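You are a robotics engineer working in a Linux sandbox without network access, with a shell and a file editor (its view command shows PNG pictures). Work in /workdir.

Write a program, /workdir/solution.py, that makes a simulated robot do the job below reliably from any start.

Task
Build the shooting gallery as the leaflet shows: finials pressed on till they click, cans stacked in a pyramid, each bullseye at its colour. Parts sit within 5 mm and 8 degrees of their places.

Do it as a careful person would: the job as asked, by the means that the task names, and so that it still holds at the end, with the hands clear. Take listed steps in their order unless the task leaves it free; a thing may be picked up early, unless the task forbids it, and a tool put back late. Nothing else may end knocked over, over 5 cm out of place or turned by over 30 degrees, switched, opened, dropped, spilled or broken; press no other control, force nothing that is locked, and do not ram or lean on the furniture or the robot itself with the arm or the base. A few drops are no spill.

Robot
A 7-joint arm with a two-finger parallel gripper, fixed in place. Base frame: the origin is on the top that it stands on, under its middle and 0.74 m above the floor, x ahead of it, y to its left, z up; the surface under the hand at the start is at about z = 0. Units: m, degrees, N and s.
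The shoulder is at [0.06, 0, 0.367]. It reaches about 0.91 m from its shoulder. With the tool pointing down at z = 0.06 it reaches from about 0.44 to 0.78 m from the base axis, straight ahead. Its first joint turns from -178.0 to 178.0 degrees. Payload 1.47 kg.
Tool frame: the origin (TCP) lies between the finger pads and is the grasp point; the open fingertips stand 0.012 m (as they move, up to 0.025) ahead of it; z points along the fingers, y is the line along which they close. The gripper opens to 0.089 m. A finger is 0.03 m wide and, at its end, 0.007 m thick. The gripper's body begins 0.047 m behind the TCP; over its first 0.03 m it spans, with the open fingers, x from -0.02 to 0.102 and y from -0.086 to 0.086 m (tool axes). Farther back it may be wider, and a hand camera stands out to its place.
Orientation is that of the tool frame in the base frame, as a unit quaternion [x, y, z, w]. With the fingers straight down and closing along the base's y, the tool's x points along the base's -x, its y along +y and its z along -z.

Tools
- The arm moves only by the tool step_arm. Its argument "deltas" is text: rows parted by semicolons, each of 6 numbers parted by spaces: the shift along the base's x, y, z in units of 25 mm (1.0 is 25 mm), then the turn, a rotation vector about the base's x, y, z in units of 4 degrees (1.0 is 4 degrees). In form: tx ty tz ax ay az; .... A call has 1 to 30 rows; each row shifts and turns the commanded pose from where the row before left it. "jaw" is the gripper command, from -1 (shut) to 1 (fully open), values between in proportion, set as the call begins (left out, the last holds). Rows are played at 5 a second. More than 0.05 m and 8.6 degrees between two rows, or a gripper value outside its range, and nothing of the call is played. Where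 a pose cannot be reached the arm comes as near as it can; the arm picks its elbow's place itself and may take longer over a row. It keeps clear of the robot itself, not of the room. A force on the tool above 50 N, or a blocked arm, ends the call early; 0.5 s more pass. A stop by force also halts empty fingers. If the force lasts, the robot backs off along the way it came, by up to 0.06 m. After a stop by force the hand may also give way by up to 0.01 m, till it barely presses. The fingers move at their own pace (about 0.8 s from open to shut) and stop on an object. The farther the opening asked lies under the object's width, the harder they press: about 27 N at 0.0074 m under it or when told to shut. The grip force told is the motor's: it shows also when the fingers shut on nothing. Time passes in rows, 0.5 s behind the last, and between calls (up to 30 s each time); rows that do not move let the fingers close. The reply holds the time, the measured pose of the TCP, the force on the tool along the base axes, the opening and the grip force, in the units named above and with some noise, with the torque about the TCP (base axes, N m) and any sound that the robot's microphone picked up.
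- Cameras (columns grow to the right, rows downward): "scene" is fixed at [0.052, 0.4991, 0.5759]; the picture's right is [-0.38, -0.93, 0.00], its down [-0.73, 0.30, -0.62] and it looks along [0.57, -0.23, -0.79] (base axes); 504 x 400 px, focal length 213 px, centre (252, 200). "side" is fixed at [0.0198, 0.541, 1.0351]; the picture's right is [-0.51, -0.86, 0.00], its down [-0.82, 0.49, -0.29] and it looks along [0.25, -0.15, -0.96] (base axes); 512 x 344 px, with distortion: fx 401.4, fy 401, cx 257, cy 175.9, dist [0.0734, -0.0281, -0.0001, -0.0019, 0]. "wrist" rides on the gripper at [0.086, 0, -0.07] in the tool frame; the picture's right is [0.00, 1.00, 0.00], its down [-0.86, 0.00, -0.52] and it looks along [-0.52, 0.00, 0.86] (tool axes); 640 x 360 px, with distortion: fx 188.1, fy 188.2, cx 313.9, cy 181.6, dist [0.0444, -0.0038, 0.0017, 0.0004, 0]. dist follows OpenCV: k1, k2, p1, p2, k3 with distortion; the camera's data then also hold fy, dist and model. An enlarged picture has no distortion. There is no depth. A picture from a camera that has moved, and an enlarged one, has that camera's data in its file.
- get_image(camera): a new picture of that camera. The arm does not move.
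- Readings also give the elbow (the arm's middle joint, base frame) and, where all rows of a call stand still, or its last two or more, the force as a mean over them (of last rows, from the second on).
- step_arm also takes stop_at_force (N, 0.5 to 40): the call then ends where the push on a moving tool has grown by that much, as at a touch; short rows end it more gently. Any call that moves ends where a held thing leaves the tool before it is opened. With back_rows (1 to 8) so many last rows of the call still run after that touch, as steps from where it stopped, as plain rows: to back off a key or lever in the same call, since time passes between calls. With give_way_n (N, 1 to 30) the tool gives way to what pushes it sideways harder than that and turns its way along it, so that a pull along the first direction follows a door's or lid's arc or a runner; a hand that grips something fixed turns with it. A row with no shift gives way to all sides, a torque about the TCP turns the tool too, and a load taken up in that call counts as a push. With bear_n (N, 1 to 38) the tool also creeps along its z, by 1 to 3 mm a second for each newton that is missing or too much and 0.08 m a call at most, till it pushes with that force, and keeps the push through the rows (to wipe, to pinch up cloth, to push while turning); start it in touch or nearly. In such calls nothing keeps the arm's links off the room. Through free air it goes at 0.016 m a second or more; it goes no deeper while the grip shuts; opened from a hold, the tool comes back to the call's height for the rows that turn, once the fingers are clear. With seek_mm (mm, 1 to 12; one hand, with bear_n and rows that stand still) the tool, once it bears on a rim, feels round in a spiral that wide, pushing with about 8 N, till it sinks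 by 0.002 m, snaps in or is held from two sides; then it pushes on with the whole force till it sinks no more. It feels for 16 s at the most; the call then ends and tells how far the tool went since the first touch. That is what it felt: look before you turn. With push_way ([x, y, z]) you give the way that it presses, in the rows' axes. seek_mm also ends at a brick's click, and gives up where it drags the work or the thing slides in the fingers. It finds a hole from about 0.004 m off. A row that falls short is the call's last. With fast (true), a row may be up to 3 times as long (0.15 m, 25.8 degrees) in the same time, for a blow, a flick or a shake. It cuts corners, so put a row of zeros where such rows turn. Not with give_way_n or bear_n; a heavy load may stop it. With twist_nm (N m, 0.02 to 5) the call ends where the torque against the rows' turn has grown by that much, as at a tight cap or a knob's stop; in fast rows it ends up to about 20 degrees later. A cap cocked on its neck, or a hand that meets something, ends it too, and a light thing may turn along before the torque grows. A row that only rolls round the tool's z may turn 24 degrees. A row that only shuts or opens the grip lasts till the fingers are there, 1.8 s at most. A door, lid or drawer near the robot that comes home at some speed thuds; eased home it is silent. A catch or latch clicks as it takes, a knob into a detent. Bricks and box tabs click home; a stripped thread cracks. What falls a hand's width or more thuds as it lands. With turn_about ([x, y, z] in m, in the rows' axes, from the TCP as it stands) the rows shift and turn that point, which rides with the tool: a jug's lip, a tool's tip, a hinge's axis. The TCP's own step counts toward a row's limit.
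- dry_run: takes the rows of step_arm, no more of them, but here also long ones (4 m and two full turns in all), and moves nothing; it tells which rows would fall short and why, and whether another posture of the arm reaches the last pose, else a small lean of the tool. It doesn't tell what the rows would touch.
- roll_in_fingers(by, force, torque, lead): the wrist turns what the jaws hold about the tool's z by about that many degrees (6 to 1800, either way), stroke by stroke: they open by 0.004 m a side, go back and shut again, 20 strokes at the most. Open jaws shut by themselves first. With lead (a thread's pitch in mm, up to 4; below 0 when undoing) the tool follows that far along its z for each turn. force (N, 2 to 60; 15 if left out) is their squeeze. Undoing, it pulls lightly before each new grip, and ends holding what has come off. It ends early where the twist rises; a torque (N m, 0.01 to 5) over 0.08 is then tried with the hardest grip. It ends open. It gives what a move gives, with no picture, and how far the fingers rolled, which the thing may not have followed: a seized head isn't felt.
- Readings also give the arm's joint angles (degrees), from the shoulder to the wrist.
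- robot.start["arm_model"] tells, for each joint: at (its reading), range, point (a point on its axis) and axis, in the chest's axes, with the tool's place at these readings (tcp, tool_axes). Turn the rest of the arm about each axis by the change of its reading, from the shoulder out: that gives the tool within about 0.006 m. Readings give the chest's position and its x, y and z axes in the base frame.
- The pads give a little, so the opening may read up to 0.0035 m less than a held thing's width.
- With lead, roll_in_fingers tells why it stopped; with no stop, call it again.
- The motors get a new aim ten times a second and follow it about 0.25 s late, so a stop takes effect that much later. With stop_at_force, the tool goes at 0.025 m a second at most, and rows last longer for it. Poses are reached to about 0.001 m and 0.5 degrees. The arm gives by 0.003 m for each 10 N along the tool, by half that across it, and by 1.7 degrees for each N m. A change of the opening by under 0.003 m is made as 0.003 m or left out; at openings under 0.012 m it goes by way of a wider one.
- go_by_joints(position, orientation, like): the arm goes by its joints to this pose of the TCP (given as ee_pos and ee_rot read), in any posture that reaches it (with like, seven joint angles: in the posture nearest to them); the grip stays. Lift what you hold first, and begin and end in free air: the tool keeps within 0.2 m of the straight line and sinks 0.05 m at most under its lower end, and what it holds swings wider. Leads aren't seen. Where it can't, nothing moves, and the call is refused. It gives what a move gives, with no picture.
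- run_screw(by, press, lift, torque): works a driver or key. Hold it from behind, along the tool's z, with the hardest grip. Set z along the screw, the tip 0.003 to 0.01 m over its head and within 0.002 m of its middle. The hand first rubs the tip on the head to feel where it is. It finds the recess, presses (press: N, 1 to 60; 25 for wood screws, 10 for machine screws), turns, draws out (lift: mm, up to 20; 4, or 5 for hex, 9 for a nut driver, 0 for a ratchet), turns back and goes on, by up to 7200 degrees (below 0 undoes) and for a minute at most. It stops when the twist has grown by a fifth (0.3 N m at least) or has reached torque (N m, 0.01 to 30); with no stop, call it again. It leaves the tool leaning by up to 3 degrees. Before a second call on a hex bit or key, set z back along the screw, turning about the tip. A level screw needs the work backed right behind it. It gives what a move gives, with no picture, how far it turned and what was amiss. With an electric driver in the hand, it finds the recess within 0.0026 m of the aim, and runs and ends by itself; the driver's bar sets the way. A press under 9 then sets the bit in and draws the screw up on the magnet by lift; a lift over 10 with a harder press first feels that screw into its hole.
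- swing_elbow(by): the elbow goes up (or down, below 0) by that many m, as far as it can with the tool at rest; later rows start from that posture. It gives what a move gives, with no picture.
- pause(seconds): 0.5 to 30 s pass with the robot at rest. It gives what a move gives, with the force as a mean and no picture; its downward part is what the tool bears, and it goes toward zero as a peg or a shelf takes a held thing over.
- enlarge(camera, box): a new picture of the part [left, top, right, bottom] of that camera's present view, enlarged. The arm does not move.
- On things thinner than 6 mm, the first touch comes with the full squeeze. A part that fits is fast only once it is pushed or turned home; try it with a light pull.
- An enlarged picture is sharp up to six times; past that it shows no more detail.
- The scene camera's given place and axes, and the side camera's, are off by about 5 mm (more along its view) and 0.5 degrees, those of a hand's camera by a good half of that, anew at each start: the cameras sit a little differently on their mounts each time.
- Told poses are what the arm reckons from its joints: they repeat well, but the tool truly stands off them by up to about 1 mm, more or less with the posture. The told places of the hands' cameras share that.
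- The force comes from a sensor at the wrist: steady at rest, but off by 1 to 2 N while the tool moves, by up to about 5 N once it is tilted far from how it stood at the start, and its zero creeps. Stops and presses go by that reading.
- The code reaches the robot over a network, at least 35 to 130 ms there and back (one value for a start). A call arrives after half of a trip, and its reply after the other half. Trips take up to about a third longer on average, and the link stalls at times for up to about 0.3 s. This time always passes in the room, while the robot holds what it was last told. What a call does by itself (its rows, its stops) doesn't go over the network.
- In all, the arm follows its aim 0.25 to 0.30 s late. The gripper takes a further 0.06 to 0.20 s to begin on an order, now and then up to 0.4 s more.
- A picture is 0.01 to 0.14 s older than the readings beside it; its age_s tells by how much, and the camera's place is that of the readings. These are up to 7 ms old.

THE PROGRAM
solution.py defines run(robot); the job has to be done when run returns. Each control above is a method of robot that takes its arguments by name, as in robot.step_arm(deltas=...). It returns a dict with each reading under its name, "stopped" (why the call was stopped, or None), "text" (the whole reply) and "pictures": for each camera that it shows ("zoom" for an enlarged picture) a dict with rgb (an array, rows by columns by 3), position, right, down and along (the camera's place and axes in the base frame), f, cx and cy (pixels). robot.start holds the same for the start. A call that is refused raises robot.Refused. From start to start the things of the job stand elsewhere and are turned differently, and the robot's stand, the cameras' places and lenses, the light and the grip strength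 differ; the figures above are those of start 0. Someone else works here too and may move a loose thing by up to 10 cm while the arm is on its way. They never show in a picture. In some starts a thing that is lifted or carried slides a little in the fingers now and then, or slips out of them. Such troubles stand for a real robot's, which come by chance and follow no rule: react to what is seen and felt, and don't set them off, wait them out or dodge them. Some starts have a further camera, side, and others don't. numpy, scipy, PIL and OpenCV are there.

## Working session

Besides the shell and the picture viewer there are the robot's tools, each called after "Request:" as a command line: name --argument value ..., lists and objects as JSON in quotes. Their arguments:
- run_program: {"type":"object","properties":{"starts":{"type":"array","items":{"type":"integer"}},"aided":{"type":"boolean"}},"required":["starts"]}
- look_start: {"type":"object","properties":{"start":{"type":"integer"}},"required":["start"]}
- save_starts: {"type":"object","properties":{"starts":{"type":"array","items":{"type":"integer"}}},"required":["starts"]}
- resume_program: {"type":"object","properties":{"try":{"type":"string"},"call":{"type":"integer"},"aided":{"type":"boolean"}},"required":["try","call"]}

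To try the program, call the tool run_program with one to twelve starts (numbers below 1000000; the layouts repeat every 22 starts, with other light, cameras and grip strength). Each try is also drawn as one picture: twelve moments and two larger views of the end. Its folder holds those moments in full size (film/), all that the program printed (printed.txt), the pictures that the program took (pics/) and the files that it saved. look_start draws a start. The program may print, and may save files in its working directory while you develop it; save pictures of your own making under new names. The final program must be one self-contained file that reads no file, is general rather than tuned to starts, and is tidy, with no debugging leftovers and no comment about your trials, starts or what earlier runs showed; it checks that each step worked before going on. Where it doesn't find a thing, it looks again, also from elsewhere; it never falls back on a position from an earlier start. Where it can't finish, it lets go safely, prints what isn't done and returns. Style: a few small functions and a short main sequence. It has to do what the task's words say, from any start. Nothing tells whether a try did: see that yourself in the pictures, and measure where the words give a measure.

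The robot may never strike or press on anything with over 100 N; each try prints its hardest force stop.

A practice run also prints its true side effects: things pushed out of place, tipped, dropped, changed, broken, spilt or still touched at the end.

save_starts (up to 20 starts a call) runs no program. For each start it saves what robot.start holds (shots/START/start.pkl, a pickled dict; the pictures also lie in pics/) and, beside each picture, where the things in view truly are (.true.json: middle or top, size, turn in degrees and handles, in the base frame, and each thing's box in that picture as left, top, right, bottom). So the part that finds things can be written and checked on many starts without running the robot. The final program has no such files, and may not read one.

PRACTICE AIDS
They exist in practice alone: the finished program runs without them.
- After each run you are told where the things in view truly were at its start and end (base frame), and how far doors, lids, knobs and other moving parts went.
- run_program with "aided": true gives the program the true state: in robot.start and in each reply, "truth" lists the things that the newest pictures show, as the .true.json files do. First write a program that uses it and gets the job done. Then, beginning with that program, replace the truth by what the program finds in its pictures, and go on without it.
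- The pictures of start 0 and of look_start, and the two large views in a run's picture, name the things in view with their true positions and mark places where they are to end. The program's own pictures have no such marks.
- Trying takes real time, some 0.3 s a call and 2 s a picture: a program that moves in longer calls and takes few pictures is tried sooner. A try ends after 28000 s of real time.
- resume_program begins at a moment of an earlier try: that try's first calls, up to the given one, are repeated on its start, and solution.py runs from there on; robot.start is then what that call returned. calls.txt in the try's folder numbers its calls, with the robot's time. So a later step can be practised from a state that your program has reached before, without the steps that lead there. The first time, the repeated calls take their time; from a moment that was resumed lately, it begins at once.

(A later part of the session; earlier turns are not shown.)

```bash
cd /workdir; cat src/a_geometry.py src/b_vision.py src/c_kit.py
```

```text
"""Builds the shooting gallery of the leaflet.

Lengths are in mm and angles in degrees; poses are 4x4 matrices.
Kit frame:  origin on the mat under the middle of the base board, x to the right, y to the back.
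Part frame: origin in the middle of the part's underside, z up.
Hand frame: origin between the shut fingertips, x toward the camera, y along the jaws, z toward the wrist.
"""
from collections import Counter
from contextlib import suppress
from dataclasses import dataclass
from functools import cached_property, lru_cache
from itertools import chain, permutations, product

import cv2
import numpy as np
from numpy.linalg import inv, norm
from scipy.ndimage import grey_dilation, map_coordinates, maximum_filter
from scipy.optimize import least_squares
from scipy.spatial.transform import Rotation


class Trouble(Exception):
    """A step did not work."""


class NoRoom(Trouble):
    """The hand cannot get to where it should go."""


def must(stop):
    if stop:
        raise Trouble(f"the arm was {stop.split(';')[0]}")


# ---------------------------------------------------------------- poses and solids

def at(x=0.0, y=0.0, z=0.0):
    pose = np.eye(4)
    pose[:3, 3] = x, y, z
    return pose


def motion(six):
    """The pose for a shift and a rotation vector."""
    pose = at(*six[:3])
    pose[:3, :3] = Rotation.from_rotvec(np.array(six[3:], float), degrees=True).as_matrix()
    return pose


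def turn(x=0.0, y=0.0, z=0.0):
    return motion([0, 0, 0, x, y, z])


def difference(start, end):
    """The shift and the rotation vector from one pose to another, along the outer axes."""
    rotation = Rotation.from_matrix(end[:3, :3] @ start[:3, :3].T)
    return np.r_[end[:3, 3] - start[:3, 3], rotation.as_rotvec(degrees=True)]


def moved(pose, six):
    """The pose shifted, and turned about its own origin, along the outer axes."""
    return at(*pose[:3, 3]) @ motion(six) @ at(*-pose[:3, 3]) @ pose


def apply(pose, points):
    return np.asarray(points, float) @ pose[:3, :3].T + pose[:3, 3]


def coordinates(frame, points):
    """The points' x, y and z in a frame, as three arrays."""
    points = np.asarray(points, float)
    return (frame[:3, :3].T @ (points.reshape(-1, 3).T - frame[:3, 3:])).reshape(3, *points.shape[:-1])


def heading(vector):
    return np.degrees(np.arctan2(vector[1], vector[0]))


def tilt(pose):
    return np.degrees(np.arccos(np.clip(pose[2, 2], -1, 1)))


def levelled(pose):
    return at(*pose[:3, 3]) @ turn(z=heading(pose[:, 0]))


def wrap(angle):
    return (angle + 180) % 360 - 180


def corners(xs, ys, zs):
    return np.array(list(product(xs, ys, zs)), float)


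def ring(radius, z, x=0.0, y=0.0):
    angles = np.linspace(0, 2 * np.pi, 64, endpoint=False)
    return np.c_[x + radius * np.cos(angles), y + radius * np.sin(angles), np.full(64, float(z))]


@dataclass(eq=False)
class Solid:
    """A box, or a cylinder along its z."""
    pose: np.ndarray
    half: np.ndarray
    round: bool = False

    def put(self, pose):
        return Solid(pose @ self.pose, self.half, self.round)

    def distance(self, points):
        x, y, z = np.abs(coordinates(self.pose, points))
        sides = [np.hypot(x, y)] if self.round else [x, y]
        out = np.array([length - half for length, half in zip([*sides, z], self.half[self.round:])])
        return np.sqrt((np.maximum(out, 0) ** 2).sum(0)) + np.minimum(out.max(0), 0)

    def hides(self, eye, points):
        enter, leave = 0, 1
        for origin, ends, half in zip(coordinates(self.pose, eye), coordinates(self.pose, points), self.half):
            near, far = (np.array([[-half], [half]]) - origin) / (ends - origin + 1e-9)
            enter, leave = np.maximum(enter, np.minimum(near, far)), np.minimum(leave, np.maximum(near, far))
        return enter < leave

    @cached_property
    def bounds(self):
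        extent = np.abs(self.pose[:3, :3]) @ self.half
        return self.pose[:3, 3] - extent, self.pose[:3, 3] + extent

    def skin(self, spacing):
        """Points on the surface."""
        grid = corners(*(np.linspace(-1, 1, int(np.ceil(2 * h / spacing)) + 1) for h in self.half))
        grid = grid[np.abs(grid).max(1) == 1]
        if self.round:
            grid[:, :2] *= np.abs(grid[:, :2]).max(1)[:, None] / (norm(grid[:, :2], axis=1)[:, None] + 1e-9)
        return apply(self.pose, grid * self.half)


def box(xs, ys, zs):
    limits = np.array([xs, ys, zs], float)
    return Solid(at(*limits.mean(1)), np.abs(limits[:, 1] - limits[:, 0]) / 2)


def cylinder(radius, zs, x=0.0, y=0.0):
    return Solid(at(x, y, np.mean(zs)), np.array([radius, radius, (zs[1] - zs[0]) / 2]), True)


def clearance(points, solids, radii=0.0):
    """The least gap between the points, or balls round them, and the solids; 30 mm counts as plenty."""
    lows, highs = np.array([solid.bounds for solid in solids]).transpose(1, 0, 2)
    apart = np.maximum(lows - (points.T + radii).max(1), (points.T - radii).min(1) - highs).max(1)
    gap = 30
    for number in np.argsort(apart):
        if apart[number] < gap:
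            gap = min(gap, (solids[number].distance(points) - radii).min())
    return gap


def span(half, middle=0.0):
    return middle - half, middle + half


# ---------------------------------------------------------------- pictures

TONES = np.array([[1 / 3, 1, 0.5], [1 / 3, -1, 0.5], [1 / 3, 0, -1]], np.float32)


def tones(rgb):
    """Brightness, redness and yellowness."""
    return np.asarray(rgb, np.float32) @ TONES


def hues(values):
    """Redness and yellowness as shares of the brightness."""
    return values[..., 1:] / (values[..., :1] + 10)


def told_camera(picture):
    pose = at(*1000 * np.asarray(picture["position"]))
    axes = np.column_stack([picture["right"], picture["down"], picture["along"]])
    pose[:3, :3] = Rotation.from_matrix(axes).as_matrix()
    return pose


class View:
    """A picture, the pose of its camera, and the solids that may block the sight."""

    def __init__(self, picture, camera, hand=None, blockers=()):
        self.picture, self.camera, self.hand, self.blockers = picture, camera, hand, list(blockers)
        self.size = np.array(picture["rgb"].shape[1::-1])

    @cached_property
    def tones(self):
        return tones(cv2.GaussianBlur(self.picture["rgb"].astype(np.float32), (0, 0), 1.0))

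    def project(self, points, camera=None):
        lens = self.picture
        x, y, depth = coordinates(self.camera if camera is None else camera, points)
        x, y = np.clip(np.array([x, y]) / np.maximum(depth, 1), -3, 3)
        if "dist" in lens:
            k1, k2, p1, p2, _ = lens["dist"]
            r = x * x + y * y
            gain = 1 + k1 * r + k2 * r * r
            x, y = x * gain + 2 * p1 * x * y + p2 * (r + 2 * x * x), y * gain + 2 * p2 * x * y + p1 * (r + 2 * y * y)
        return np.stack([lens["cx"] + lens["f"] * x - 0.5, lens["cy"] + lens.get("fy", lens["f"]) * y - 0.5], -1)

    def scale(self, points):
        """Pixels per mm at these points."""
        return self.picture["f"] / np.maximum((points - self.camera[:3, 3]) @ self.camera[:3, 2], 1)

    def sees(self, points):
        columns, rows = np.moveaxis(self.project(points), -1, 0)
        seen = (columns > 3) & (columns < self.size[0] - 4) & (rows > 3) & (rows < self.size[1] - 4)
        inside = points[seen]
        seen[seen] = ~np.any([solid.hides(self.camera[:3, 3], inside) for solid in self.blockers], axis=0)
        return seen

    def mask(self, solid):
        """The pixels that a solid covers."""
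        hull = cv2.convexHull(np.rint(self.project(solid.skin(60))).astype(np.int32))
        return cv2.fillConvexPoly(np.zeros(self.size[::-1], np.uint8), hull, 1) > 0

    def sample(self, pixels):
        where = [pixels[..., 1], pixels[..., 0]]
        return np.stack([map_coordinates(self.tones[..., i], where, order=1, mode="nearest") for i in range(3)], -1)


def level_grid(xs, ys, z, step):
    x, y = np.meshgrid(np.arange(*xs, step), np.arange(*ys, step))
    return np.stack([x, y, np.full(x.shape, z)], -1).astype(float)


# ---------------------------------------------------------------- fitting outlines to pictures

@dataclass
class Shape:
    """The hull of some points, and the kind of edge it shows: bright, dark, colour or any.

    only(points, eye) tells which points of the outline can be seen from the eye.
    """
    points: np.ndarray
    edge: str
    only: object = None


@dataclass
class Marks:
    """Points of an outline, their outward directions in a view, and the edge strength along those."""
    view: View
    points: np.ndarray
    pixels: np.ndarray
    normals: np.ndarray
    strength: np.ndarray
    scale: float


def outline(view, shape, pose):
    """Visible points on the shape's outline, and the outward direction at each in the picture."""
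    pixels = view.project(apply(pose, shape.points))
    hull = cv2.convexHull(pixels.astype(np.float32), returnPoints=False)[:, 0]
    hull = np.r_[hull, hull[0]]
    sides = np.diff(pixels[hull], axis=0)
    way = np.r_[0, np.cumsum(norm(sides, axis=1))]
    stations = np.arange(2, way[-1], np.clip(way[-1] / 120, 5, 12))
    side = np.searchsorted(way, stations) - 1
    first, last = shape.points[hull[side]], shape.points[hull[side + 1]]
    share = (stations - way[side]) / np.diff(way)[side]
    near, far = view.scale(apply(pose, first)), view.scale(apply(pose, last))
    points = first + (last - first) * (share * far / (share * far + (1 - share) * near))[:, None]
    normals = sides[side][:, ::-1] * [1, -1] / np.diff(way)[side][:, None]
    keep = view.sees(apply(pose, points))
    if shape.only is not None:
        keep &= shape.only(points, apply(inv(pose), view.camera[:3, 3]))
    return points[keep], normals[keep]


def shown(views, shapes, pose):
    """Whether enough of the outlines is in sight to judge by."""
    return sum(len(outline(view, shape, pose)[0]) for view, shape in product(views, shapes)) >= 12


def edge_strength(view, pixels, normals, reach, edge):
    steps = np.arange(-reach - 1, reach + 2)[None, :, None]
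    across = pixels[:, None] + steps * normals[:, None]
    along = 2 * normals[:, None, ::-1] * [1, -1]
    values = sum(view.sample(across + k * along) for k in (-1, 0, 1)) / 3
    change = values[:, :-2] - values[:, 2:]
    around = cv2.blur(values, (9, 1))[:, 1:-1]
    light = change[..., 0] / (around[..., 0] + 10)
    colour = norm(change[..., 1:] - hues(around) * change[..., :1], axis=-1) / (around[..., 0] + 10)
    return {"bright": light.clip(0), "dark": (-light).clip(0), "colour": colour,
            "any": np.hypot(light, colour)}[edge]


def gather(views, shapes, pose, reach):
    marks = []
    for view, shape in product(views, shapes):
        points, normals = outline(view, shape, pose)
        if len(points):
            placed = apply(pose, points)
            pixels, scale = view.project(placed), float(np.median(view.scale(placed)))
            strength = edge_strength(view, pixels, normals, int(np.clip(reach * scale, 3, 200)), shape.edge)
            marks.append(Marks(view, points, pixels, normals, strength, scale))
    return marks


def sensitivity(mark, pose, frame):
    """How far each mark moves outward, in pixels, for each of the six motions of the frame."""
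    local = inv(frame) @ pose
    shifted = [mark.view.project(apply(frame @ motion(step) @ local, mark.points)) for step in np.eye(6) * 0.05]
    return ((np.array(shifted) - mark.pixels) * mark.normals).sum(-1).T / 0.05


def nearest_edges(mark):
    """The strongest edge at each mark, in pixels outward, and whether it is distinct."""
    rows, reach = np.arange(len(mark.points)), mark.strength.shape[1] // 2
    best = mark.strength[:, 1:-1].argmax(1) + 1
    before, peak, after = (mark.strength[rows, best + k] for k in (-1, 0, 1))
    fine = np.clip((after - before) / (2 * np.maximum(2 * peak - before - after, 1e-6)), -1, 1)
    return best - reach + fine, (peak > 0.035) & (peak >= before) & (peak >= after)


def search_step(marks, slopes, offset, spread, blur, random):
    """The best of many random motions, judged on edges that are blurred by so many mm."""
    count = sum(len(m.points) for m in marks)
    weight = sum((s / m.scale).T @ (s / m.scale) for m, s in zip(marks, slopes)) / count
    root = np.linalg.cholesky(inv(weight / (1.6 * blur) ** 2 + np.diag(spread ** -2)))
    tries = np.r_[np.zeros((1, 6)), random.uniform(-2, 2, (1500, 6)) @ root.T]
    score = -0.008 * (((offset + tries) / spread) ** 2).sum(1)
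    for mark, slope in zip(marks, slopes):
        width, reach = max(blur * mark.scale, 1.5), mark.strength.shape[1] // 2
        bump = -0.5 * (np.arange(-int(1.5 * width), int(1.5 * width) + 1)[None] / width) ** 2
        merit = grey_dilation(mark.strength / (mark.strength + 0.08), structure=bump, mode="constant")
        index = np.clip(np.rint(tries @ slope.T).astype(int) + reach, 0, 2 * reach)
        score += merit[np.arange(len(slope)), index].sum(1) / count
    return tries[score.argmax()]


def polish_step(marks, slopes, offset, spread):
    """A robust least-squares motion, and the share of marks that lie on an edge.

    Blur makes outlines swell or shrink a little, so that is solved for as well.
    """
    found = [nearest_edges(mark) for mark in marks]
    units = [np.hypot(0.12 * mark.scale, 0.5) for mark in marks]
    slope = np.concatenate([np.c_[s, np.ones(len(s))] / unit for s, unit in zip(slopes, units)])
    gap = np.concatenate([shift / unit for (shift, _), unit in zip(found, units)])
    distinct = np.concatenate([flag for _, flag in found])
    step, offset, spread = np.zeros(7), np.r_[offset, 0], np.r_[spread, 0.4]
    for _ in range(6):
        weight = 0.2 * distinct / (1 + ((gap - slope @ step) / 2) ** 2) ** 2
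        step = np.linalg.solve((slope.T * weight) @ slope + np.diag(spread ** -2),
                               (slope.T * weight) @ gap - offset / spread ** 2)
    return step[:6], np.mean(distinct & (np.abs(gap - slope @ step) < 2.5))


def fit(views, shapes, pose, spread, frame=None):
    """Moves the shapes from a guessed pose onto the edges in the views.

    spread tells how far off the guess may be, along and about the axes of the frame.
    Returns the pose and the share of the visible outline that was found.
    """
    spread, offset = np.maximum(np.array(spread, float), 1e-3), np.zeros(6)
    frame = pose if frame is None else frame
    local, random, quality = inv(frame) @ pose, np.random.default_rng(0), 0.0
    widest = max(spread[:3].max() / 1.6, 1.0)
    for blur in [*np.geomspace(widest, 0.3, 5), 0, 0, 0]:
        marks = gather(views, shapes, frame @ local, max(6 * blur, 0.8))
        if sum(len(m.points) for m in marks) < 12:
            return pose, 0.0
        slopes = [sensitivity(mark, frame @ local, frame) for mark in marks]
        if blur:
            step = search_step(marks, slopes, offset, spread, blur, random)
        else:
            step, quality = polish_step(marks, slopes, offset, spread)
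        frame, offset = frame @ motion(step), offset + step
    return frame @ local, quality


# ---------------------------------------------------------------- the kit

TABLE_TOP, BOARD_TOP, BLOCK_TOP, HOLE_FLOOR, POST_TOP = -11, 18, 36, 3, 128
PAD = 15.5
DOTS = (-90, -30, 30, 90)
MAT, BOARD = box(span(351), (-124, 176), (TABLE_TOP, 0)), box(span(145), span(80), (0, BOARD_TOP))
BLOCK = box(span(54), span(18, -2), (BOARD_TOP, BLOCK_TOP))
TABLE = box(span(1500), span(1500), (-100, TABLE_TOP))
LEAFLET = box(span(211), (0, 60), (0, 311)).put(at(0, 197, TABLE_TOP) @ turn(x=-27.3))
TUB = box((382, 620), (-31, 280), (TABLE_TOP, 68))
SURROUND, LABEL = box(span(157), span(92), (0, 12)), box(span(53), span(9, -107), span(0.1))
WALLS = [box(span(1500), (400, 500), (0, 1500)), box((-700, -590), span(1500), (0, 1500))]
ROOM = [TABLE, MAT, BOARD, BLOCK, SURROUND, LEAFLET, TUB, *WALLS]


def dot(x):
    return Shape(ring(7.8, BOARD_TOP, x, -68), "colour")


BOARD_SHAPES = [
    *map(dot, DOTS),
    *(Shape(ring(12.5, BLOCK_TOP, x, -2), "dark") for x in (-29, 0, 29)),
    *(Shape(ring(14.5, BLOCK_TOP, x, -2), "bright") for x in (-29, 0, 29)),
    Shape(corners(span(145), span(80), [BOARD_TOP]), "any")]


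def ground(points):
    """The height of the surface under each point."""
    tops = [np.where((np.abs(points[..., :2] - solid.pose[:2, 3]) < solid.half[:2]).all(-1),
                     solid.pose[2, 3] + solid.half[2], TABLE_TOP) for solid in (MAT, BOARD, BLOCK)]
    return np.max(tops, axis=0)


@dataclass(eq=False)
class Rest:
    """A way in which a part stands or lies on a level surface.

    pose:   the part's pose over the origin
    yaws:   the headings at which it is searched for
    shapes: the outlines that it shows
    grips:  poses of the fingertips over the origin, each with a cost
    rolls:  by how much the jaws may be askew as they close on it
    """
    pose: np.ndarray
    yaws: range
    shapes: list
    grips: list
    rolls: range = range(1)


@dataclass(eq=False)
class Kind:
    """A sort of part.

    turns:  motions that leave it looking the same
    rests:  how it may stand or lie, upright first
    holder: what keeps it upright on the mat at first
    """
    name: str
    solids: list
    turns: list
    rests: list
    holder: list = ()

    def __post_init__(self):
        self.skin = np.concatenate([solid.skin(6) for solid in self.solids])

    def cloud(self, pose):
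        return apply(pose, self.skin)

    def rest(self, pose):
        return min(self.rests, key=lambda rest: tilt(pose @ inv(rest.pose)))

    def stance(self, pose):
        """The frame of the surface on which it would rest in this pose."""
        return pose @ inv(self.rest(pose).pose)

    def alike(self, pose):
        """The poses that look the same and have the same side up."""
        level = self.rest(pose).pose
        return [pose @ turned for turned in self.turns if tilt(level @ turned @ inv(level)) < 1]

    def width(self, grip):
        """How far apart the jaws are when they hold it."""
        return np.ptp(self.skin @ grip[:3, 1])

    def ways(self, pose):
        """All the poses in which it could rest at the same place."""
        return [at(*self.stance(pose)[:3, 3]) @ turn(z=yaw) @ rest.pose for rest in self.rests for yaw in rest.yaws]


@dataclass(eq=False)
class Part:
    """A part, and other poses that it may have instead."""
    kind: Kind
    colour: str
    pose: np.ndarray
    rivals: list = ()

    @property
    def solids(self):
        return [solid.put(self.pose) for solid in self.kind.solids]


def grips(height, leans, offsets=(0,), yaws=(0,), cost=0.0):
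    """Hand poses with the pads' lowest corner at this height, leaning and shifted toward the camera."""
    return [(turn(z=yaw) @ at(offset, 0, height + PAD * abs(np.sin(np.radians(lean)))) @ turn(y=lean),
             cost + abs(lean) / 40 + abs(offset) / 60) for lean, offset, yaw in product(leans, offsets, yaws)]


def tipping_grips(height, x, z, leans=range(30, 61, 5)):
    """Hand poses that lean toward +x, so as to tip a part up. The edge of the fingertips passes through (x, z)."""
    return [(at(x + (z - height) / np.tan(np.radians(lean)), 0, height) @ turn(y=lean) @ at(-PAD) @ turn(z=yaw),
             1 + abs(lean - 45) / 40) for lean, yaw in product(leans, (0, 180))]


def pinches(x, z, depths=(3.5, 7), rolls=(0,), yaws=(0,), cost=0.0):
    """Hand poses that have the point (x, z) between the pads, so far from their tips."""
    return [(at(x, 0, z) @ turn(x=roll) @ turn(z=yaw) @ turn(y=lean) @ at(-spot, 0, -depth) @ turn(z=flip),
             cost + abs(lean) / 40 + abs(roll) / 10 + abs(spot) / 15 + 2 - depth / 5)
            for roll, yaw, lean, spot, depth, flip
            in product(rolls, yaws, range(-60, 61, 10), (-11, -6, 0, 6, 11), depths, ANY_WAY)]


def yaw_turns(step, flips=()):
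    return [flip @ turn(z=yaw) for flip in (np.eye(4), *flips) for yaw in range(0, 360, step)]


def upside_down(height):
    return at(z=height) @ turn(x=180)


def lying(radius, middle, roll=0):
    """The pose of a part that lies with its top toward +x."""
    return at(-middle, 0, radius) @ turn(y=90) @ turn(z=roll)


def near_side(points, eye):
    return (points[:, :2] * (eye[:2] - points[:, :2])).sum(1) > 0


def from_below(points, eye):
    return np.full(len(points), eye[2] < -0.25 * norm(eye))


def clear_of_disc(points, eye):
    rays = (eye - points) / norm(eye - points, axis=1)[:, None]
    return (points[:, 2] < 21) & (DISC.distance(points + rays * np.arange(2, 60, 4)[:, None, None]).min(0) > 0.3)


def face_ring(radius, y):
    return apply(at(z=43) @ turn(x=90), ring(radius, -y))


UPRIGHT, ANY_WAY = np.eye(4), (0, 180)

POST_SHAPES = [
    Shape(np.r_[corners(span(11), span(13), [0]), corners(span(12), span(14), [1, 125])], "any"),
    Shape(corners(span(12), span(14), [125]), "any",
          lambda points, eye: (eye[2] > 130) & ((points[:, 0] < 4) | (np.abs(points[:, 1]) > 7))),
    Shape(np.r_[ring(4.2, 125, -4), ring(4.2, 145, -4), ring(2.2, 149, -4)], "any"),
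    Shape(corners([12], span(3.5), [0, 118]), "dark", lambda points, eye: (eye[0] > 30) & (points[:, 2] < 115))]
POST = Kind("post", [box(span(12), span(14), (0, 125)), cylinder(4.2, (125, 149), -4)], [UPRIGHT], [
    Rest(UPRIGHT, range(0, 360, 45), POST_SHAPES, grips(90, range(-30, 31, 10), yaws=(0, 90, 180, 270))),
    *(Rest(lying(radius, 62, roll), range(0, 360, 6), POST_SHAPES,
           tipping_grips(4, 25, 12) + tipping_grips(4, 5, 12) + grips(6, (-20, 0, 20), (-30, 0, 30), ANY_WAY))
      for radius, roll in ((12, 0), (14, 90), (12, 180), (14, 270)))],
    [box(span(20), span(22), (0, 12))])

SLAT_OUTLINE = Shape(np.r_[corners(span(114.5), span(3), [2, 34]), corners(span(112.5), span(3), [0, 36])], "colour")
SLAT_TOP = Shape(corners(span(113.5), span(3), [36]), "any")
FLAT = at(0, 18, 3) @ turn(x=90)
SLAT = Kind("slat", [box(span(114.5), span(3), (0, 36))], yaw_turns(180, [upside_down(36)]), [
    Rest(UPRIGHT, range(0, 180, 2), [SLAT_OUTLINE, SLAT_TOP],
         [grip for height, cost in ((6, 0), (16, 0.8)) for offsets, extra in (((20, 30), 0), ((-70, -55, -35, 50, 70), 0.7))
          for grip in grips(height, range(-20, 21, 5), offsets, cost=cost + extra)], range(-9, 10)),
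    Rest(FLAT, range(0, 180, 3), [SLAT_OUTLINE],
         grips(1, range(-45, 46, 15), range(-90, 91, 15))
         + [(FLAT @ tips, cost) for tips, cost in grips(8, (-15, 0, 15), (0, 25), ANY_WAY)], range(-24, 25, 4))],
    [box(span(6, x), span(11), (0, 12)) for x in (-85, 85)])
ACROSS_POSTS = at(0, 54, POST_TOP) @ FLAT

BEAM = Kind("beam", [box(span(140), span(14), (0, 12))], yaw_turns(180), [
    Rest(UPRIGHT, range(0, 180, 3),
         [Shape(corners(span(140), span(14), [0, 12]), "colour"), *(Shape(ring(6.5, 12, x), "dark") for x in (-124, 124))],
         grips(2.5, range(-15, 16, 5), (-90, -80, -70, 35, 50, 70, 80, 90)), range(-6, 7, 3))])

FINIAL_OUTLINE = Shape(np.concatenate([ring(*size) for size in ((9.9, 0), (10.5, 0.6), (10.5, 13), (9, 18), (4.5, 21))]), "any")
FINIAL_HOLE, ASKEW = Shape(ring(4.1, 0.8), "dark", from_below), (-65, -40, -20, 20, 40, 65)
FINIAL = Kind("finial", [cylinder(10.5, (0, 18)), cylinder(6, (18, 21))], yaw_turns(10), [
    Rest(UPRIGHT, range(1), [Shape(ring(9, 18), "any", near_side), FINIAL_OUTLINE],
         grips(3, range(-35, 36, 5), (-6, 0, 6)) + grips(6, range(-20, 21, 10), (-6, 0, 6), cost=1.5)),
    Rest(lying(10.5, 10), range(0, 360, 45), [FINIAL_OUTLINE, FINIAL_HOLE],
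         tipping_grips(1.5, -4, 10.5) + pinches(-3.5, 10.5, rolls=(0, -10, 10))
         + pinches(0.5, 10.5, (-1.5, 4), yaws=[90], cost=1) + pinches(-1, 10.5, (3.5, 6), yaws=ASKEW, cost=1.5)),
    Rest(at(z=11.4) @ turn(y=150) @ at(z=-10.5), range(0, 360, 45), [FINIAL_OUTLINE, FINIAL_HOLE],
         pinches(-2, 15, (5, 9)) + pinches(-1, 13, [7], yaws=(*ASKEW, 90), cost=1.5)),
    Rest(upside_down(21), range(1), [FINIAL_OUTLINE, FINIAL_HOLE], tipping_grips(1.5, 0, 12) + pinches(0, 14))])

CAN_BAND = [Shape(ring(12.5, z), "colour", near_side) for z in (6, 22)]
CAN = Kind("can", [cylinder(12.5, (0, 28))], yaw_turns(10, [upside_down(28)]), [
    Rest(UPRIGHT, range(1), [Shape(ring(12, 28), "any"), *CAN_BAND], grips(3.5, range(-40, 41, 5), (-6, 0, 3, 6))),
    Rest(lying(12.5, 14), range(0, 180, 30), [Shape(np.r_[ring(12.5, 0), ring(12.5, 28)], "any"), *CAN_BAND],
         tipping_grips(2, -3, 12.5) + pinches(0, 12.5) + pinches(0, 12.5, (-4, 4), yaws=[90], cost=1))])

DISC = cylinder(20, span(3)).put(at(z=43) @ turn(x=90))
BULLSEYE_SHAPES = [
    Shape(np.r_[face_ring(20, -3), face_ring(20, 3)], "colour", lambda points, _: points[:, 2] > 26),
    Shape(np.r_[corners(span(6.2), span(2.2), [0]), corners(span(7), span(3), [0.8, 24])], "any", clear_of_disc)]
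BULLSEYE = Kind("bullseye", [DISC, box(span(7), span(3), (0, 25))], yaw_turns(180), [
    Rest(UPRIGHT, range(0, 180, 15), BULLSEYE_SHAPES, grips(42, range(-30, 31, 10)), range(-9, 10, 3)),
    Rest(lying(3, 43, 90), range(0, 360, 30), BULLSEYE_SHAPES,
         tipping_grips(1, -2.5, 3.5) + grips(1, [0], yaws=ANY_WAY), range(-20, 21, 4)),
    Rest(at(z=20) @ turn(y=72) @ at(z=-43), range(0, 360, 15), BULLSEYE_SHAPES,
         tipping_grips(8, 0, 16, range(20, 56, 5)), range(-9, 10, 3))],
    [box(span(15), span(11), (0, 12))])


@dataclass(eq=False)
class Seat:
    """A place for a part.

    depth:  how far it is let down into its guides
    push:   the force that brings it home, in N
    shapes: outlines to aim by
    """
    kind: Kind
    colour: str
    pose: np.ndarray
    depth: float = 0
    push: float = 3
    shapes: list = ()
    part: Part = None


def hole(x, y, half_x, half_y):
    """The two rims of a chamfered hole in the board."""
    return [Shape(corners(span(half_x + grow, x), span(half_y + grow, y), [BOARD_TOP - 1.2 + grow]), "any")
            for grow in (0, 1.2)]


def peg(x):
    tip = ring(2.2, POST_TOP + 24, x, 54)
    return [Shape(np.r_[ring(4.2, POST_TOP + 12, x, 54), ring(4.2, POST_TOP + 20, x, 54), tip], "any"), Shape(tip, "any")]


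def leaflet(side, dots):
    """The seats in the leaflet's order. Each row of cans begins at this side, 1 for right and -1 for left."""
    slats, rows = zip(("green", "teal", "blue"), BOARD_TOP + 36 * np.arange(3)), [(29, 0, -29), (14.5, -14.5), (0,)]
    return [
        *(Seat(POST, "wood", at(x, 54, HOLE_FLOOR) @ turn(z=yaw), BOARD_TOP - HOLE_FLOOR, 10, hole(x, 54, 12.2, 14.2))
          for x, yaw in ((-120, 0), (120, 180))),
        *(Seat(SLAT, colour, at(0, 54, z), POST_TOP - z, 5) for colour, z in slats),
        Seat(BEAM, "red", at(0, 54, POST_TOP), 24, 6),
        *(Seat(FINIAL, "white", at(x, 54, POST_TOP + 12), 12, 5, peg(x)) for x in (-124, 124)),
        *(Seat(CAN, "orange", at(side * x, -2, BLOCK_TOP + 28 * row)) for row, xs in enumerate(rows) for x in xs),
        *(Seat(BULLSEYE, colour, at(x, -52, HOLE_FLOOR), BOARD_TOP - HOLE_FLOOR, 6, [*hole(x, -52, 7.3, 3.3), dot(x)])
          for colour, x in zip(dots, DOTS))]
```

```bash
cd /workdir; cat src/d_arm.py src/e_setup.py src/g_search.py
```

```text
# ---------------------------------------------------------------- the arm

TOOL = at(z=25) @ turn(x=180)
MOUNT = at(86, 0, 95) @ turn(y=31.08) @ turn(z=-90) @ turn(x=180)
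WIDEST, STILL = 88.8, "0 0 0 0 0 0"
SHOULDER, UPPER_ARM, FOREARM, NEAREST, FARTHEST = np.array([60.0, 0.0, 367.0]), 298, 351, 155, 644
MAST = cylinder(40, (100, 1100), -105, 170)
STAND = [box(span(140), (-132, 215), (68, 100)), cylinder(85, (0, 68)), cylinder(80, (100, 480), 60), MAST]


def finger_rise(opening):
    """The fingertips move on an arc: how far they stand back at this opening."""
    return (opening / 2 - 10) ** 2 / 91


def finger_solids(opening):
    half, rise = opening / 2, finger_rise(opening)
    pieces = [(PAD, 0, 7.5, 0, 39), (9, 7.5, 13.5, 8, 39), (14, 4, 17, 39, 72)]
    return [box(span(x), (side * (half + inner), side * (half + outer)), (rise + low, rise + high))
            for side in (-1, 1) for x, inner, outer, low, high in pieces]


@lru_cache
def hand_cloud(opening):
    """Points on the hand, with the radius of the ball that each stands for."""
    half, rise = opening / 2, finger_rise(opening)
    elbow = [np.interp(opening, [6, 25, 40, 89], values) for values in ([56, 65, 70, 87], [64, 68, 72, 92])]
    joints = np.array([(half + 15, rise + 42), (half + 26, rise + 55), elbow, (52, elbow[1] + 30)])
    link = np.concatenate([np.linspace(a, b, 6) for a, b in zip(joints, joints[1:])])
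    fine = [solid.skin(6) for solid in finger_solids(opening)]
    fine += [np.c_[np.full(len(link), x), side * link[:, 0], link[:, 1]] for x in (-7, 7) for side in (-1, 1)]
    fine.append(box(span(14), span(14), span(14)).put(at(92, 0, 107) @ turn(y=36)).skin(7))
    coarse = [box((-20, 27), span(52), (72, 105)), box((-33, 37), span(52), (105, 165)),
              box((-58, -30), span(18), (105, 147)), box((35, 90), span(6), (120, 150))]
    fine, coarse = np.concatenate(fine), np.concatenate([solid.skin(13) for solid in coarse])
    wrist = np.linspace([0, 0, 190], [0, 0, 340], 6)
    return np.r_[fine, coarse, wrist], np.repeat([0, 2, 55], [len(fine), len(coarse), len(wrist)])


class Arm:
    """The robot, moved and read in the kit frame."""

    def __init__(self, robot):
        self.robot, self.reading, self.kit = robot, robot.start, np.eye(4)
        self.lens = robot.start["pictures"]["wrist"]
        self.mount, self.heard = MOUNT, ""

    @property
    def hand(self):
        tool = at(*1000 * np.asarray(self.reading["ee_pos"]))
        tool[:3, :3] = Rotation.from_quat(self.reading["ee_rot"]).as_matrix()
        return inv(self.kit) @ tool @ inv(TOOL)

    @property
    def opening(self):
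        return 1000 * self.reading["opening"]

    @property
    def shoulder(self):
        return apply(inv(self.kit), SHOULDER)

    def joints(self, hand):
        """The middle of the wrist, which lies beside the hand's axis, and that of the elbow, when it is on top."""
        x, y, _ = coordinates(hand, self.shoulder)
        wrist = apply(hand, [76 * x / np.hypot(x, y), 76 * y / np.hypot(x, y), 272])
        x, y, z = wrist - self.shoulder
        length, level = norm([x, y, z]), np.hypot(x, y)
        cosine = (UPPER_ARM ** 2 + length ** 2 - FOREARM ** 2) / (2 * UPPER_ARM * length)
        rise = np.arctan2(z, level) + np.arccos(np.clip(cosine, -1, 1))
        return wrist, self.shoulder + UPPER_ARM * np.array([x / level * np.cos(rise), y / level * np.cos(rise), np.sin(rise)])

    def spare(self, hand):
        """How far the arm is from being stretched, from being folded, and from having its elbow at the mast."""
        wrist, elbow = self.joints(hand)
        length = norm(wrist - self.shoulder)
        return min(FARTHEST - length, length - NEAREST, MAST.distance(apply(self.kit, elbow)) - 95)

    def bend(self, hand):
        """How far the hand is bent down from the forearm's line. Near 0, the wrist may flip over."""
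        wrist, elbow = self.joints(hand)
        over = np.cross(turn(z=self.outward(hand) + 90)[:3, 0], elbow - wrist)
        return np.degrees(np.arcsin(hand[:3, 2] @ over / norm(over)))

    def forearm_gap(self, hand, solids):
        """The room round the forearm, which bulges to its right. It comes low only if the hand leans."""
        if tilt(hand) < 22:
            return 30
        wrist, elbow = self.joints(hand)
        bulge = wrist + 70 * turn(z=self.outward(hand) - 90)[:3, 0]
        low = [solid for solid in solids if solid.bounds[1][2] < 300]
        return clearance(np.r_[[wrist], np.linspace(bulge, (wrist + elbow) / 2, 7)], low, 52)

    def within_reach(self, hand, margin=0):
        """The pose, shifted toward or away from the shoulder if it is too far or too near."""
        way = turn(z=self.outward(hand))[:3, 0]
        poses = (at(*shift * way) @ hand for shift in sorted(range(-400, 400, 4), key=abs))
        return next((pose for pose in poses if self.spare(pose) >= margin), hand)

    def outward(self, hand):
        return heading(apply(hand, [0, 0, 272]) - self.shoulder)

    def swing(self, hand):
        """How far the camera is turned away from pointing outward. The last joint ends at 175 degrees."""
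        return wrap(self.outward(hand) - heading(hand[:, 0]))

    def between(self, start, end, spacing):
        """Poses along the straight line, turning the way that the last joint allows."""
        yaws = [heading(start[:, 0]), heading(end[:, 0])]
        yaw = wrap(self.outward(end) - self.outward(start)) - self.swing(end) + self.swing(start)
        leans = [turn(z=-angle) @ at(*-pose[:3, 3]) @ pose for angle, pose in zip(yaws, (start, end))]
        lean, shift = difference(*leans), end[:3, 3] - start[:3, 3]
        count = int(np.ceil(max(norm(shift) / spacing, (abs(yaw) + norm(lean)) / min(spacing / 3, 8), 1)))
        return [at(*start[:3, 3] + share * shift) @ turn(z=yaws[0] + share * yaw) @ motion(share * lean) @ leans[0]
                for share in np.arange(1, count + 1) / count]

    def rows(self, poses):
        tools, rows = [self.kit @ pose @ TOOL for pose in [self.hand, *poses]], []
        for step in map(difference, tools, tools[1:]):
            count = int(max(norm(step[:3]) / 45, norm(step[3:]) / 8)) + 1
            rows += [" ".join(f"{value:.4f}" for value in step / count / np.repeat([25, 4], 3))] * count
        return rows

    def play(self, rows, **options):
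        """Returns why the robot stopped early, if it did."""
        for first in range(0, len(rows), 30):
            try:
                self.reading = self.robot.step_arm(deltas=";".join(rows[first:first + 30]), **options)
            except self.robot.Refused as refusal:
                return f"refused a move: {refusal}"
            self.heard += self.reading.get("heard") or ""
            if self.reading["stopped"]:
                return self.reading["stopped"]

    def follow(self, poses, **options):
        return self.play(self.rows([*poses, poses[-1]]), **options)

    def move(self, hand, spacing=30, **options):
        return self.follow(self.between(self.hand, hand, spacing), **options)

    def settle(self, hand, point):
        """Corrects the pose in small steps until this point of the hand frame is where it should be."""
        for _ in range(3):
            if norm(apply(self.hand, point) - apply(hand, point)) > 0.45:
                self.follow([hand])

    def take_posture(self, joints):
        """Reaches the present pose with joint angles like these."""
        with suppress(self.robot.Refused):
            self.reading = self.robot.go_by_joints(position=list(self.reading["ee_pos"]), like=list(map(float, joints)),
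                                                   orientation=list(self.reading["ee_rot"]))

    def raise_elbow(self):
        """The elbow drifts sideways as the arm moves. Brings it back on top, in small steps, with the hand at rest."""
        for _ in range(12):
            joints = np.array(self.reading["joint angles"])
            step = np.clip(joints[2], -25, 25)
            if abs(step) < 12:
                return
            joints[[0, 2]] += step, -step
            self.take_posture(joints)
            print('elbow', joints.round(), np.round(self.reading["joint angles"]), self.reading['t'])  # dev
            if abs(self.reading["joint angles"][2]) > abs(joints[2] + step) - 2:
                return

    def reaches(self, hand):
        """Asks the robot whether it can go straight to this pose."""
        return "would fall short" not in self.robot.dry_run(deltas=";".join(self.rows([hand])))

    def open_to(self, opening):
        self.play([STILL] * 3, jaw=float(np.clip(2 * opening / WIDEST - 1, -1, 1)))

    def holds(self, width):
        return self.reading["finger_force"] > 8 and min(width - 4, 0.65 * width) < self.opening < width + 3

    def wrist_view(self, picture):
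        hand = self.hand
        hand[:3, :3] = (inv(self.kit) @ told_camera(picture) @ inv(MOUNT))[:3, :3]
        palm = box((-20, 27), span(self.opening / 2 + 45), (70, 165))
        return View(picture, hand @ self.mount, hand, [solid.put(hand) for solid in (*finger_solids(self.opening + 1), palm)])

    def look(self, points=None):
        """A picture from the hand's camera, enlarged round the points if any are given."""
        size = np.array(self.lens["rgb"].shape[1::-1])
        if points is not None:
            pixels = View(self.lens, self.hand @ self.mount).project(points).clip(0, size)
            half = size * np.clip(((np.ptp(pixels, axis=0) + 16) / size).max(), 1 / 6, 1) / 2
            middle = np.clip((pixels.min(0) + pixels.max(0)) / 2, half, size - half)
        if points is None or half[0] > 0.4 * size[0]:
            return self.wrist_view(self.robot.get_image(camera="wrist")["pictures"]["wrist"])
        frame = [int(value) for value in np.r_[middle - half, middle + half]]
        return self.wrist_view(self.robot.enlarge(camera="wrist", box=frame)["pictures"]["zoom"])


# ---------------------------------------------------------------- finding the board and calibrating the camera

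def correlate(layer, points, weights, step):
    """For each cell of a level grid, the weighted sum of the layer at these offsets."""
    cells = np.rint(points[:, :2] / step).astype(int)
    reach = np.abs(cells).max()
    kernel = np.zeros((2 * reach + 1, 2 * reach + 1), np.float32)
    np.add.at(kernel, (cells[:, 1] + reach, cells[:, 0] + reach), weights)
    return cv2.filter2D(layer.astype(np.float32), -1, kernel, borderType=cv2.BORDER_CONSTANT)


def board_guesses(view, reach, yaws):
    """Poses at which the view shows a wooden board on a blue mat, the likeliest first."""
    step = reach / 150
    grid = level_grid(span(reach), span(reach), 18, step)
    yellowness, seen = hues(view.sample(view.project(grid)))[..., 1], view.sees(grid)
    woodiness = seen * np.tanh(5 * (yellowness - np.percentile(yellowness[seen], [1, 97]).mean()))
    points = level_grid(span(380), (-155, 175), 0, step).reshape(-1, 3)
    mat, board, block = (box(xs, ys, span(1)).distance(points) < 0 for xs, ys in (
        (span(350), (-122, 175)), (span(148), span(83)), (span(54), span(18))))
    areas = [(0.3, ~mat), (0.7, board & ~block), (-0.8, mat & ~board), (-0.2, block)]
    weights = sum(weight * area / area.sum() for weight, area in areas)
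    guesses = []
    for yaw in yaws:
        score = correlate(woodiness, apply(turn(z=yaw), points), weights, step)
        x, y, _ = grid.reshape(-1, 3)[score.argmax()]
        guesses.append((score.max(), at(x, y, 11) @ turn(z=yaw)))
    return [pose for _, pose in sorted(guesses, key=lambda guess: -guess[0])]


def viewpoint(arm, x, y, height, yaws, lean=0):
    """A hand pose from which the camera, at this height, looks down on the place.

    The first of the headings is preferred, unless the arm would then have to keep far off.
    """
    solids, options = ROOM + [solid.put(inv(arm.kit)) for solid in STAND], []
    for yaw in yaws:
        wanted = at(x, y, height) @ turn(z=yaw) @ at(height * np.tan(np.radians(13 + lean / 2))) @ turn(y=lean)
        hand = arm.within_reach(wanted @ at(*-MOUNT[:3, 3]), 25)
        points, radii = hand_cloud(round(WIDEST))
        awkward = abs(arm.swing(hand)) > 150 or clearance(apply(hand, points), solids, radii) < 20
        options.append((1000 * awkward + 80 * (yaw != yaws[0]) + norm(apply(hand, MOUNT[:3, 3]) - wanted[:3, 3]), hand))
    return min(options, key=lambda option: option[0])[1]


def find_board(arm):
    """Sets the arm's kit frame from a fixed camera's picture, and checks it from above."""
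    for name in ("scene", "side", "wrist"):
        if name not in arm.robot.start["pictures"]:
            continue
        picture = arm.robot.get_image(camera=name)["pictures"][name]
        arm.kit = board_guesses(View(picture, told_camera(picture)), 900, range(-180, 180, 3))[0]
        arm.move(viewpoint(arm, 0, 0, 365, [arm.outward(np.eye(4))]), 40, jaw=1)
        arm.raise_elbow()
        view = arm.look()
        guess = board_guesses(view, 450, np.r_[-6:7:2, 174:187:2])[0] @ at(z=-11)
        pose, quality = fit([view], BOARD_SHAPES, guess, [5, 5, 8, 0, 0, 2])
        print('board', name, difference(np.eye(4), guess), difference(np.eye(4), pose), quality)  # dev
        if quality > 0.6:
            arm.kit = arm.kit @ pose
            return View(view.picture, inv(pose) @ view.camera)
    raise Trouble("the base board was not found")


def sightings(view, shapes, pose):
    """Points of the shapes, the pixels at which their edges are seen, and the edges' normals."""
    pose, quality = fit([view], shapes, pose, [4, 4, 4, 0.4, 0.4, 0.6])
    print('sighting', difference(np.eye(4), pose), quality)  # dev
    found = []
    for mark in gather([view], shapes, pose, 0.8):
        shift, distinct = nearest_edges(mark)
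        found.append([a[distinct] for a in (mark.points, mark.pixels + shift[:, None] * mark.normals, mark.normals)])
    return [view, *map(np.concatenate, zip(*found))]


def pad_shapes(opening):
    """The tip edges and the far edges of the pads' inner faces, for wide open jaws."""
    def straight(points, _):
        return (np.abs(points[:, 0]) < 10) & (points[:, 2] < 14) | (points[:, 0] < -15) & (points[:, 2] > 17)
    return [Shape(corners(span(15.7), [side * (opening / 2 + 0.7)], [13.2, 36]), "dark", straight) for side in (-1, 1)]


def calibrate(arm):
    """Works out where the camera sits on the hand, and where the board lies, from three sides."""
    board, pads, shapes = [], [], pad_shapes(arm.opening)
    for swing in (-100, 0, 100):
        arm.move(viewpoint(arm, 0, -25, 245, [arm.outward(np.eye(4)) - swing]), 40)
        arm.raise_elbow()
        arm.open_to(WIDEST)
        board.append(sightings(arm.look(corners(span(100), (-78, 20), [18])), BOARD_SHAPES, np.eye(4)))
        picture = arm.look(apply(arm.hand, np.concatenate([shape.points for shape in shapes]))).picture
        pads.append(sightings(View(picture, arm.mount), shapes, np.eye(4)))

    def corrections(values):
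        return arm.mount @ motion(values[:6]), motion([*values[6:9], 0, 0, values[9]])

    def misses(values):
        mount, kit = corrections(values)
        cameras = [inv(kit) @ view.hand @ mount for view, *_ in board] + [mount] * len(pads)
        gaps = [((view.project(points, camera) - pixels) * normals).sum(1) / view.scale(points) / 0.2
                for (view, points, pixels, normals), camera in zip(board + pads, cameras)]
        return np.concatenate([*gaps, values[:3] / 3, values[3:6] / 0.3])

    start = least_squares(misses, np.zeros(10), loss="soft_l1").x
    result = least_squares(misses, start, loss="cauchy")
    arm.mount, kit = corrections(result.x)
    arm.kit = arm.kit @ kit
    print('calibrated', result.x, 'rms', np.median(np.abs(result.fun)) * 0.2, 'kit', difference(np.eye(4), arm.kit))  # dev


# ---------------------------------------------------------------- searching for parts

PALETTE = {"wood": (160, 0.07, 0.33), "brown": (80, 0.22, 0.48), "mat": (95, -0.17, -0.05), "black": (35, -0.05, 0),
           "white": (170, -0.05, 0.06), "orange": (80, 0.6, 0.9), "red": (85, 0.8, 0.5), "yellow": (110, 0.14, 0.8),
           "green": (65, -0.65, 0.22), "teal": (95, -0.5, -0.16), "blue": (80, -0.28, -0.6)}
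CELL, STOREY = 3, 6


def white_balance(view):
    """Gains that give the board its own colour."""
    points = level_grid(span(100), (25, 70), BOARD_TOP, 5).reshape(-1, 3)
    columns, rows = np.rint(view.project(points[view.sees(points)])).astype(int).T
    return np.array([180, 170, 125]) / np.median(view.picture["rgb"][rows, columns], axis=0)


def colour_shares(view, gains):
    """For each colour of the palette, how much each pixel is like it.

    Wood and white count for less where the background has that colour anyway.
    """
    values = tones(cv2.GaussianBlur(view.picture["rgb"], (0, 0), 0.8) * gains)
    pixels = np.concatenate([0.2 * np.log(values[..., :1] + 10), hues(values)], -1)
    palette = np.array([(0.2 * np.log(light + 10), *hue) for light, *hue in PALETTE.values()], np.float32)
    gaps = (palette ** 2).sum(1)[:, None, None] - 2 * np.tensordot(palette, pixels, (1, 2))
    shares = np.exp((gaps.min(0) - gaps) / 0.012)
    shares = dict(zip(PALETTE, shares / shares.sum(0)))
    shares["wood"] = (shares["wood"] + shares["brown"]) * np.where(view.mask(MAT) & ~view.mask(SURROUND), 1, 0.35)
    shares["white"] = shares["white"] * np.where(view.mask(LABEL), 0.35, 1)
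    shares["orange"] = shares["orange"] + shares["white"]
    return shares


def dot_colours(view, gains):
    """The colours of the dots on the board, from left to right."""
    columns, rows = np.rint(view.project(corners(DOTS, [-68], [BOARD_TOP]))).astype(int).T
    shares = colour_shares(view, gains)
    return max(permutations(("yellow", "red", "blue", "green")),
               key=lambda order: sum(shares[colour][row, column] ** 0.2 for colour, row, column in zip(order, rows, columns)))


class Survey:
    """Several views of the table, and the colours on which they agree at each place and height."""

    def __init__(self, views, gains):
        self.views = [View(view.picture, view.camera, view.hand, view.blockers) for view in views]
        self.grid = level_grid(span(570), (-370, 390), 0, CELL)
        self.grid[..., 2] = ground(self.grid)
        self.doubts = [np.dstack([(-100 * np.log(0.1 + 0.9 * share)).round().astype(np.uint8)
                                  for share in colour_shares(view, gains).values()]) for view in views]
        self.own, self.blocked, self.layers = [view.blockers for view in views], -1, {}

    def block(self, solids):
        """Takes into account that these solids hide what is behind them."""
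        if len(solids) != self.blocked:
            for view, own in zip(self.views, self.own):
                view.blockers = [*own, *solids]
            self.blocked, self.layers = len(solids), {}

    def likeness(self, points):
        """For each colour: near 1 where all views show it, and about 0.1 where none does."""
        logs, weights = np.full((len(points), len(PALETTE)), 5, np.float32), np.full(len(points), 0.02, np.float32)
        for view, doubt in zip(self.views, self.doubts):
            seen = np.flatnonzero(view.sees(points))
            x, y, z = (view.camera[:3, 3] - points[seen]).T
            weight = ((z / np.sqrt(x * x + y * y + z * z)) ** 3 * min(1, view.picture["f"] / 400)).astype(np.float32)
            columns, rows = np.rint(view.project(points[seen])).astype(int).T
            logs[seen] += weight[:, None] * doubt[rows, columns]
            weights[seen] += weight
        return dict(zip(PALETTE, np.exp(-logs.T / weights / 100).astype(np.float16)))

    def layer(self, colour, z):
        if z not in self.layers:
            self.layers[z] = self.likeness(self.grid.reshape(-1, 3) + [0, 0, z])
        return self.layers[z][colour].reshape(self.grid.shape[:2]).astype(np.float32)

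    def filling(self, solid, colour):
        """For each cell, how well a colour fills the solid and ends round it, if it is put there."""
        skin = solid.skin(20)
        xs, ys = (np.arange(-reach, reach + 1) * CELL for reach in np.abs(skin[:, :2]).max(0) // CELL + 4)
        zs = range(int(skin[:, 2].min() + 1 + STOREY) // STOREY * STOREY - 1, int(skin[:, 2].max()) + 1, STOREY)
        gap = solid.distance(corners(xs, ys, zs)).reshape(len(xs), len(ys), -1).T
        inside, around = gap < -0.5, (gap > 3) & (gap < 10)
        kernels = inside / inside.sum() - around / around.sum()
        return sum(cv2.filter2D(self.layer(colour, z), -1, kernel) for z, kernel in zip(zs, kernels))

    def guesses(self, kind, colour, allowed, count):
        """For the likeliest places, yields a score and the poses that such a part could have there."""
        scores = {rest: np.array([self.filling(kind.solids[0].put(turn(z=yaw) @ rest.pose), colour) for yaw in rest.yaws])
                  for rest in kind.rests}
        best = np.max([score.max(0) for score in scores.values()], axis=0)
        peaks = np.argwhere((best == maximum_filter(best, 7)) & (best > 0.12))
        for peak in sorted(map(tuple, peaks), key=lambda peak: -best[peak])[:80]:
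            near, poses = tuple(slice(max(index - 3, 0), index + 4) for index in peak), []
            for rest, score in scores.items():
                cells = score[(slice(None), *near)].reshape(len(score), -1)
                top = cells.max(1)
                distinct = top == maximum_filter(top, 1 + 2 * (25 // rest.yaws.step), mode="wrap")
                poses += [at(*self.grid[near].reshape(-1, 3)[cells[i].argmax()]) @ turn(z=rest.yaws[i]) @ rest.pose
                          for i in np.flatnonzero(distinct & (top > 0.7 * best[peak]))]
            print('   peak', round(float(best[peak]), 2), self.grid[peak], len(poses)) if VERBOSE else 0  # dev
            poses = list(filter(allowed, poses))
            if poses and count:
                count -= 1
                yield best[peak], poses

    def refine(self, kind, colour, pose, views, propped):
        """How well the edges and the colour bear a pose out, and the pose fitted to the views."""
        rest, cloud = kind.rest(pose), kind.cloud(pose)[::7]
        views = [view for view in views if view.picture["f"] > 220 and view.sees(cloud).mean() > 0.15]
        twist = rest.yaws.step / 2 if len(rest.yaws) > 1 else 0
        spread = [7, 7, 8, 14, 8, twist + 2] if propped else [7, 7, 0.7, 0, 0, twist]
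        for share in (1, 0.5):
            pose, quality = fit(views, rest.shapes, pose, share * np.array(spread), pose @ inv(rest.pose))
            if quality < 0.25:
                break
        cloud = kind.cloud(pose)
        if (cloud[:, 2] - ground(cloud)).min() < -4:
            quality /= 2
        core = Solid(pose @ kind.solids[0].pose, kind.solids[0].half - 1.5, kind.solids[0].round)
        agreement = float(self.likeness(core.skin(4))[colour].mean())
        print('          q %.2f a %.2f' % (quality, agreement), difference(np.eye(4), pose).round()) if VERBOSE > 1 else 0  # dev
        return quality * min(1.0, 1.6 * agreement) - 0.08 * propped, pose

    def rank(self, kind, colour, poses, views, propped=False):
        return sorted((self.refine(kind, colour, pose, views, propped) for pose in poses), key=lambda result: -result[0])


VERBOSE = False  # dev
```

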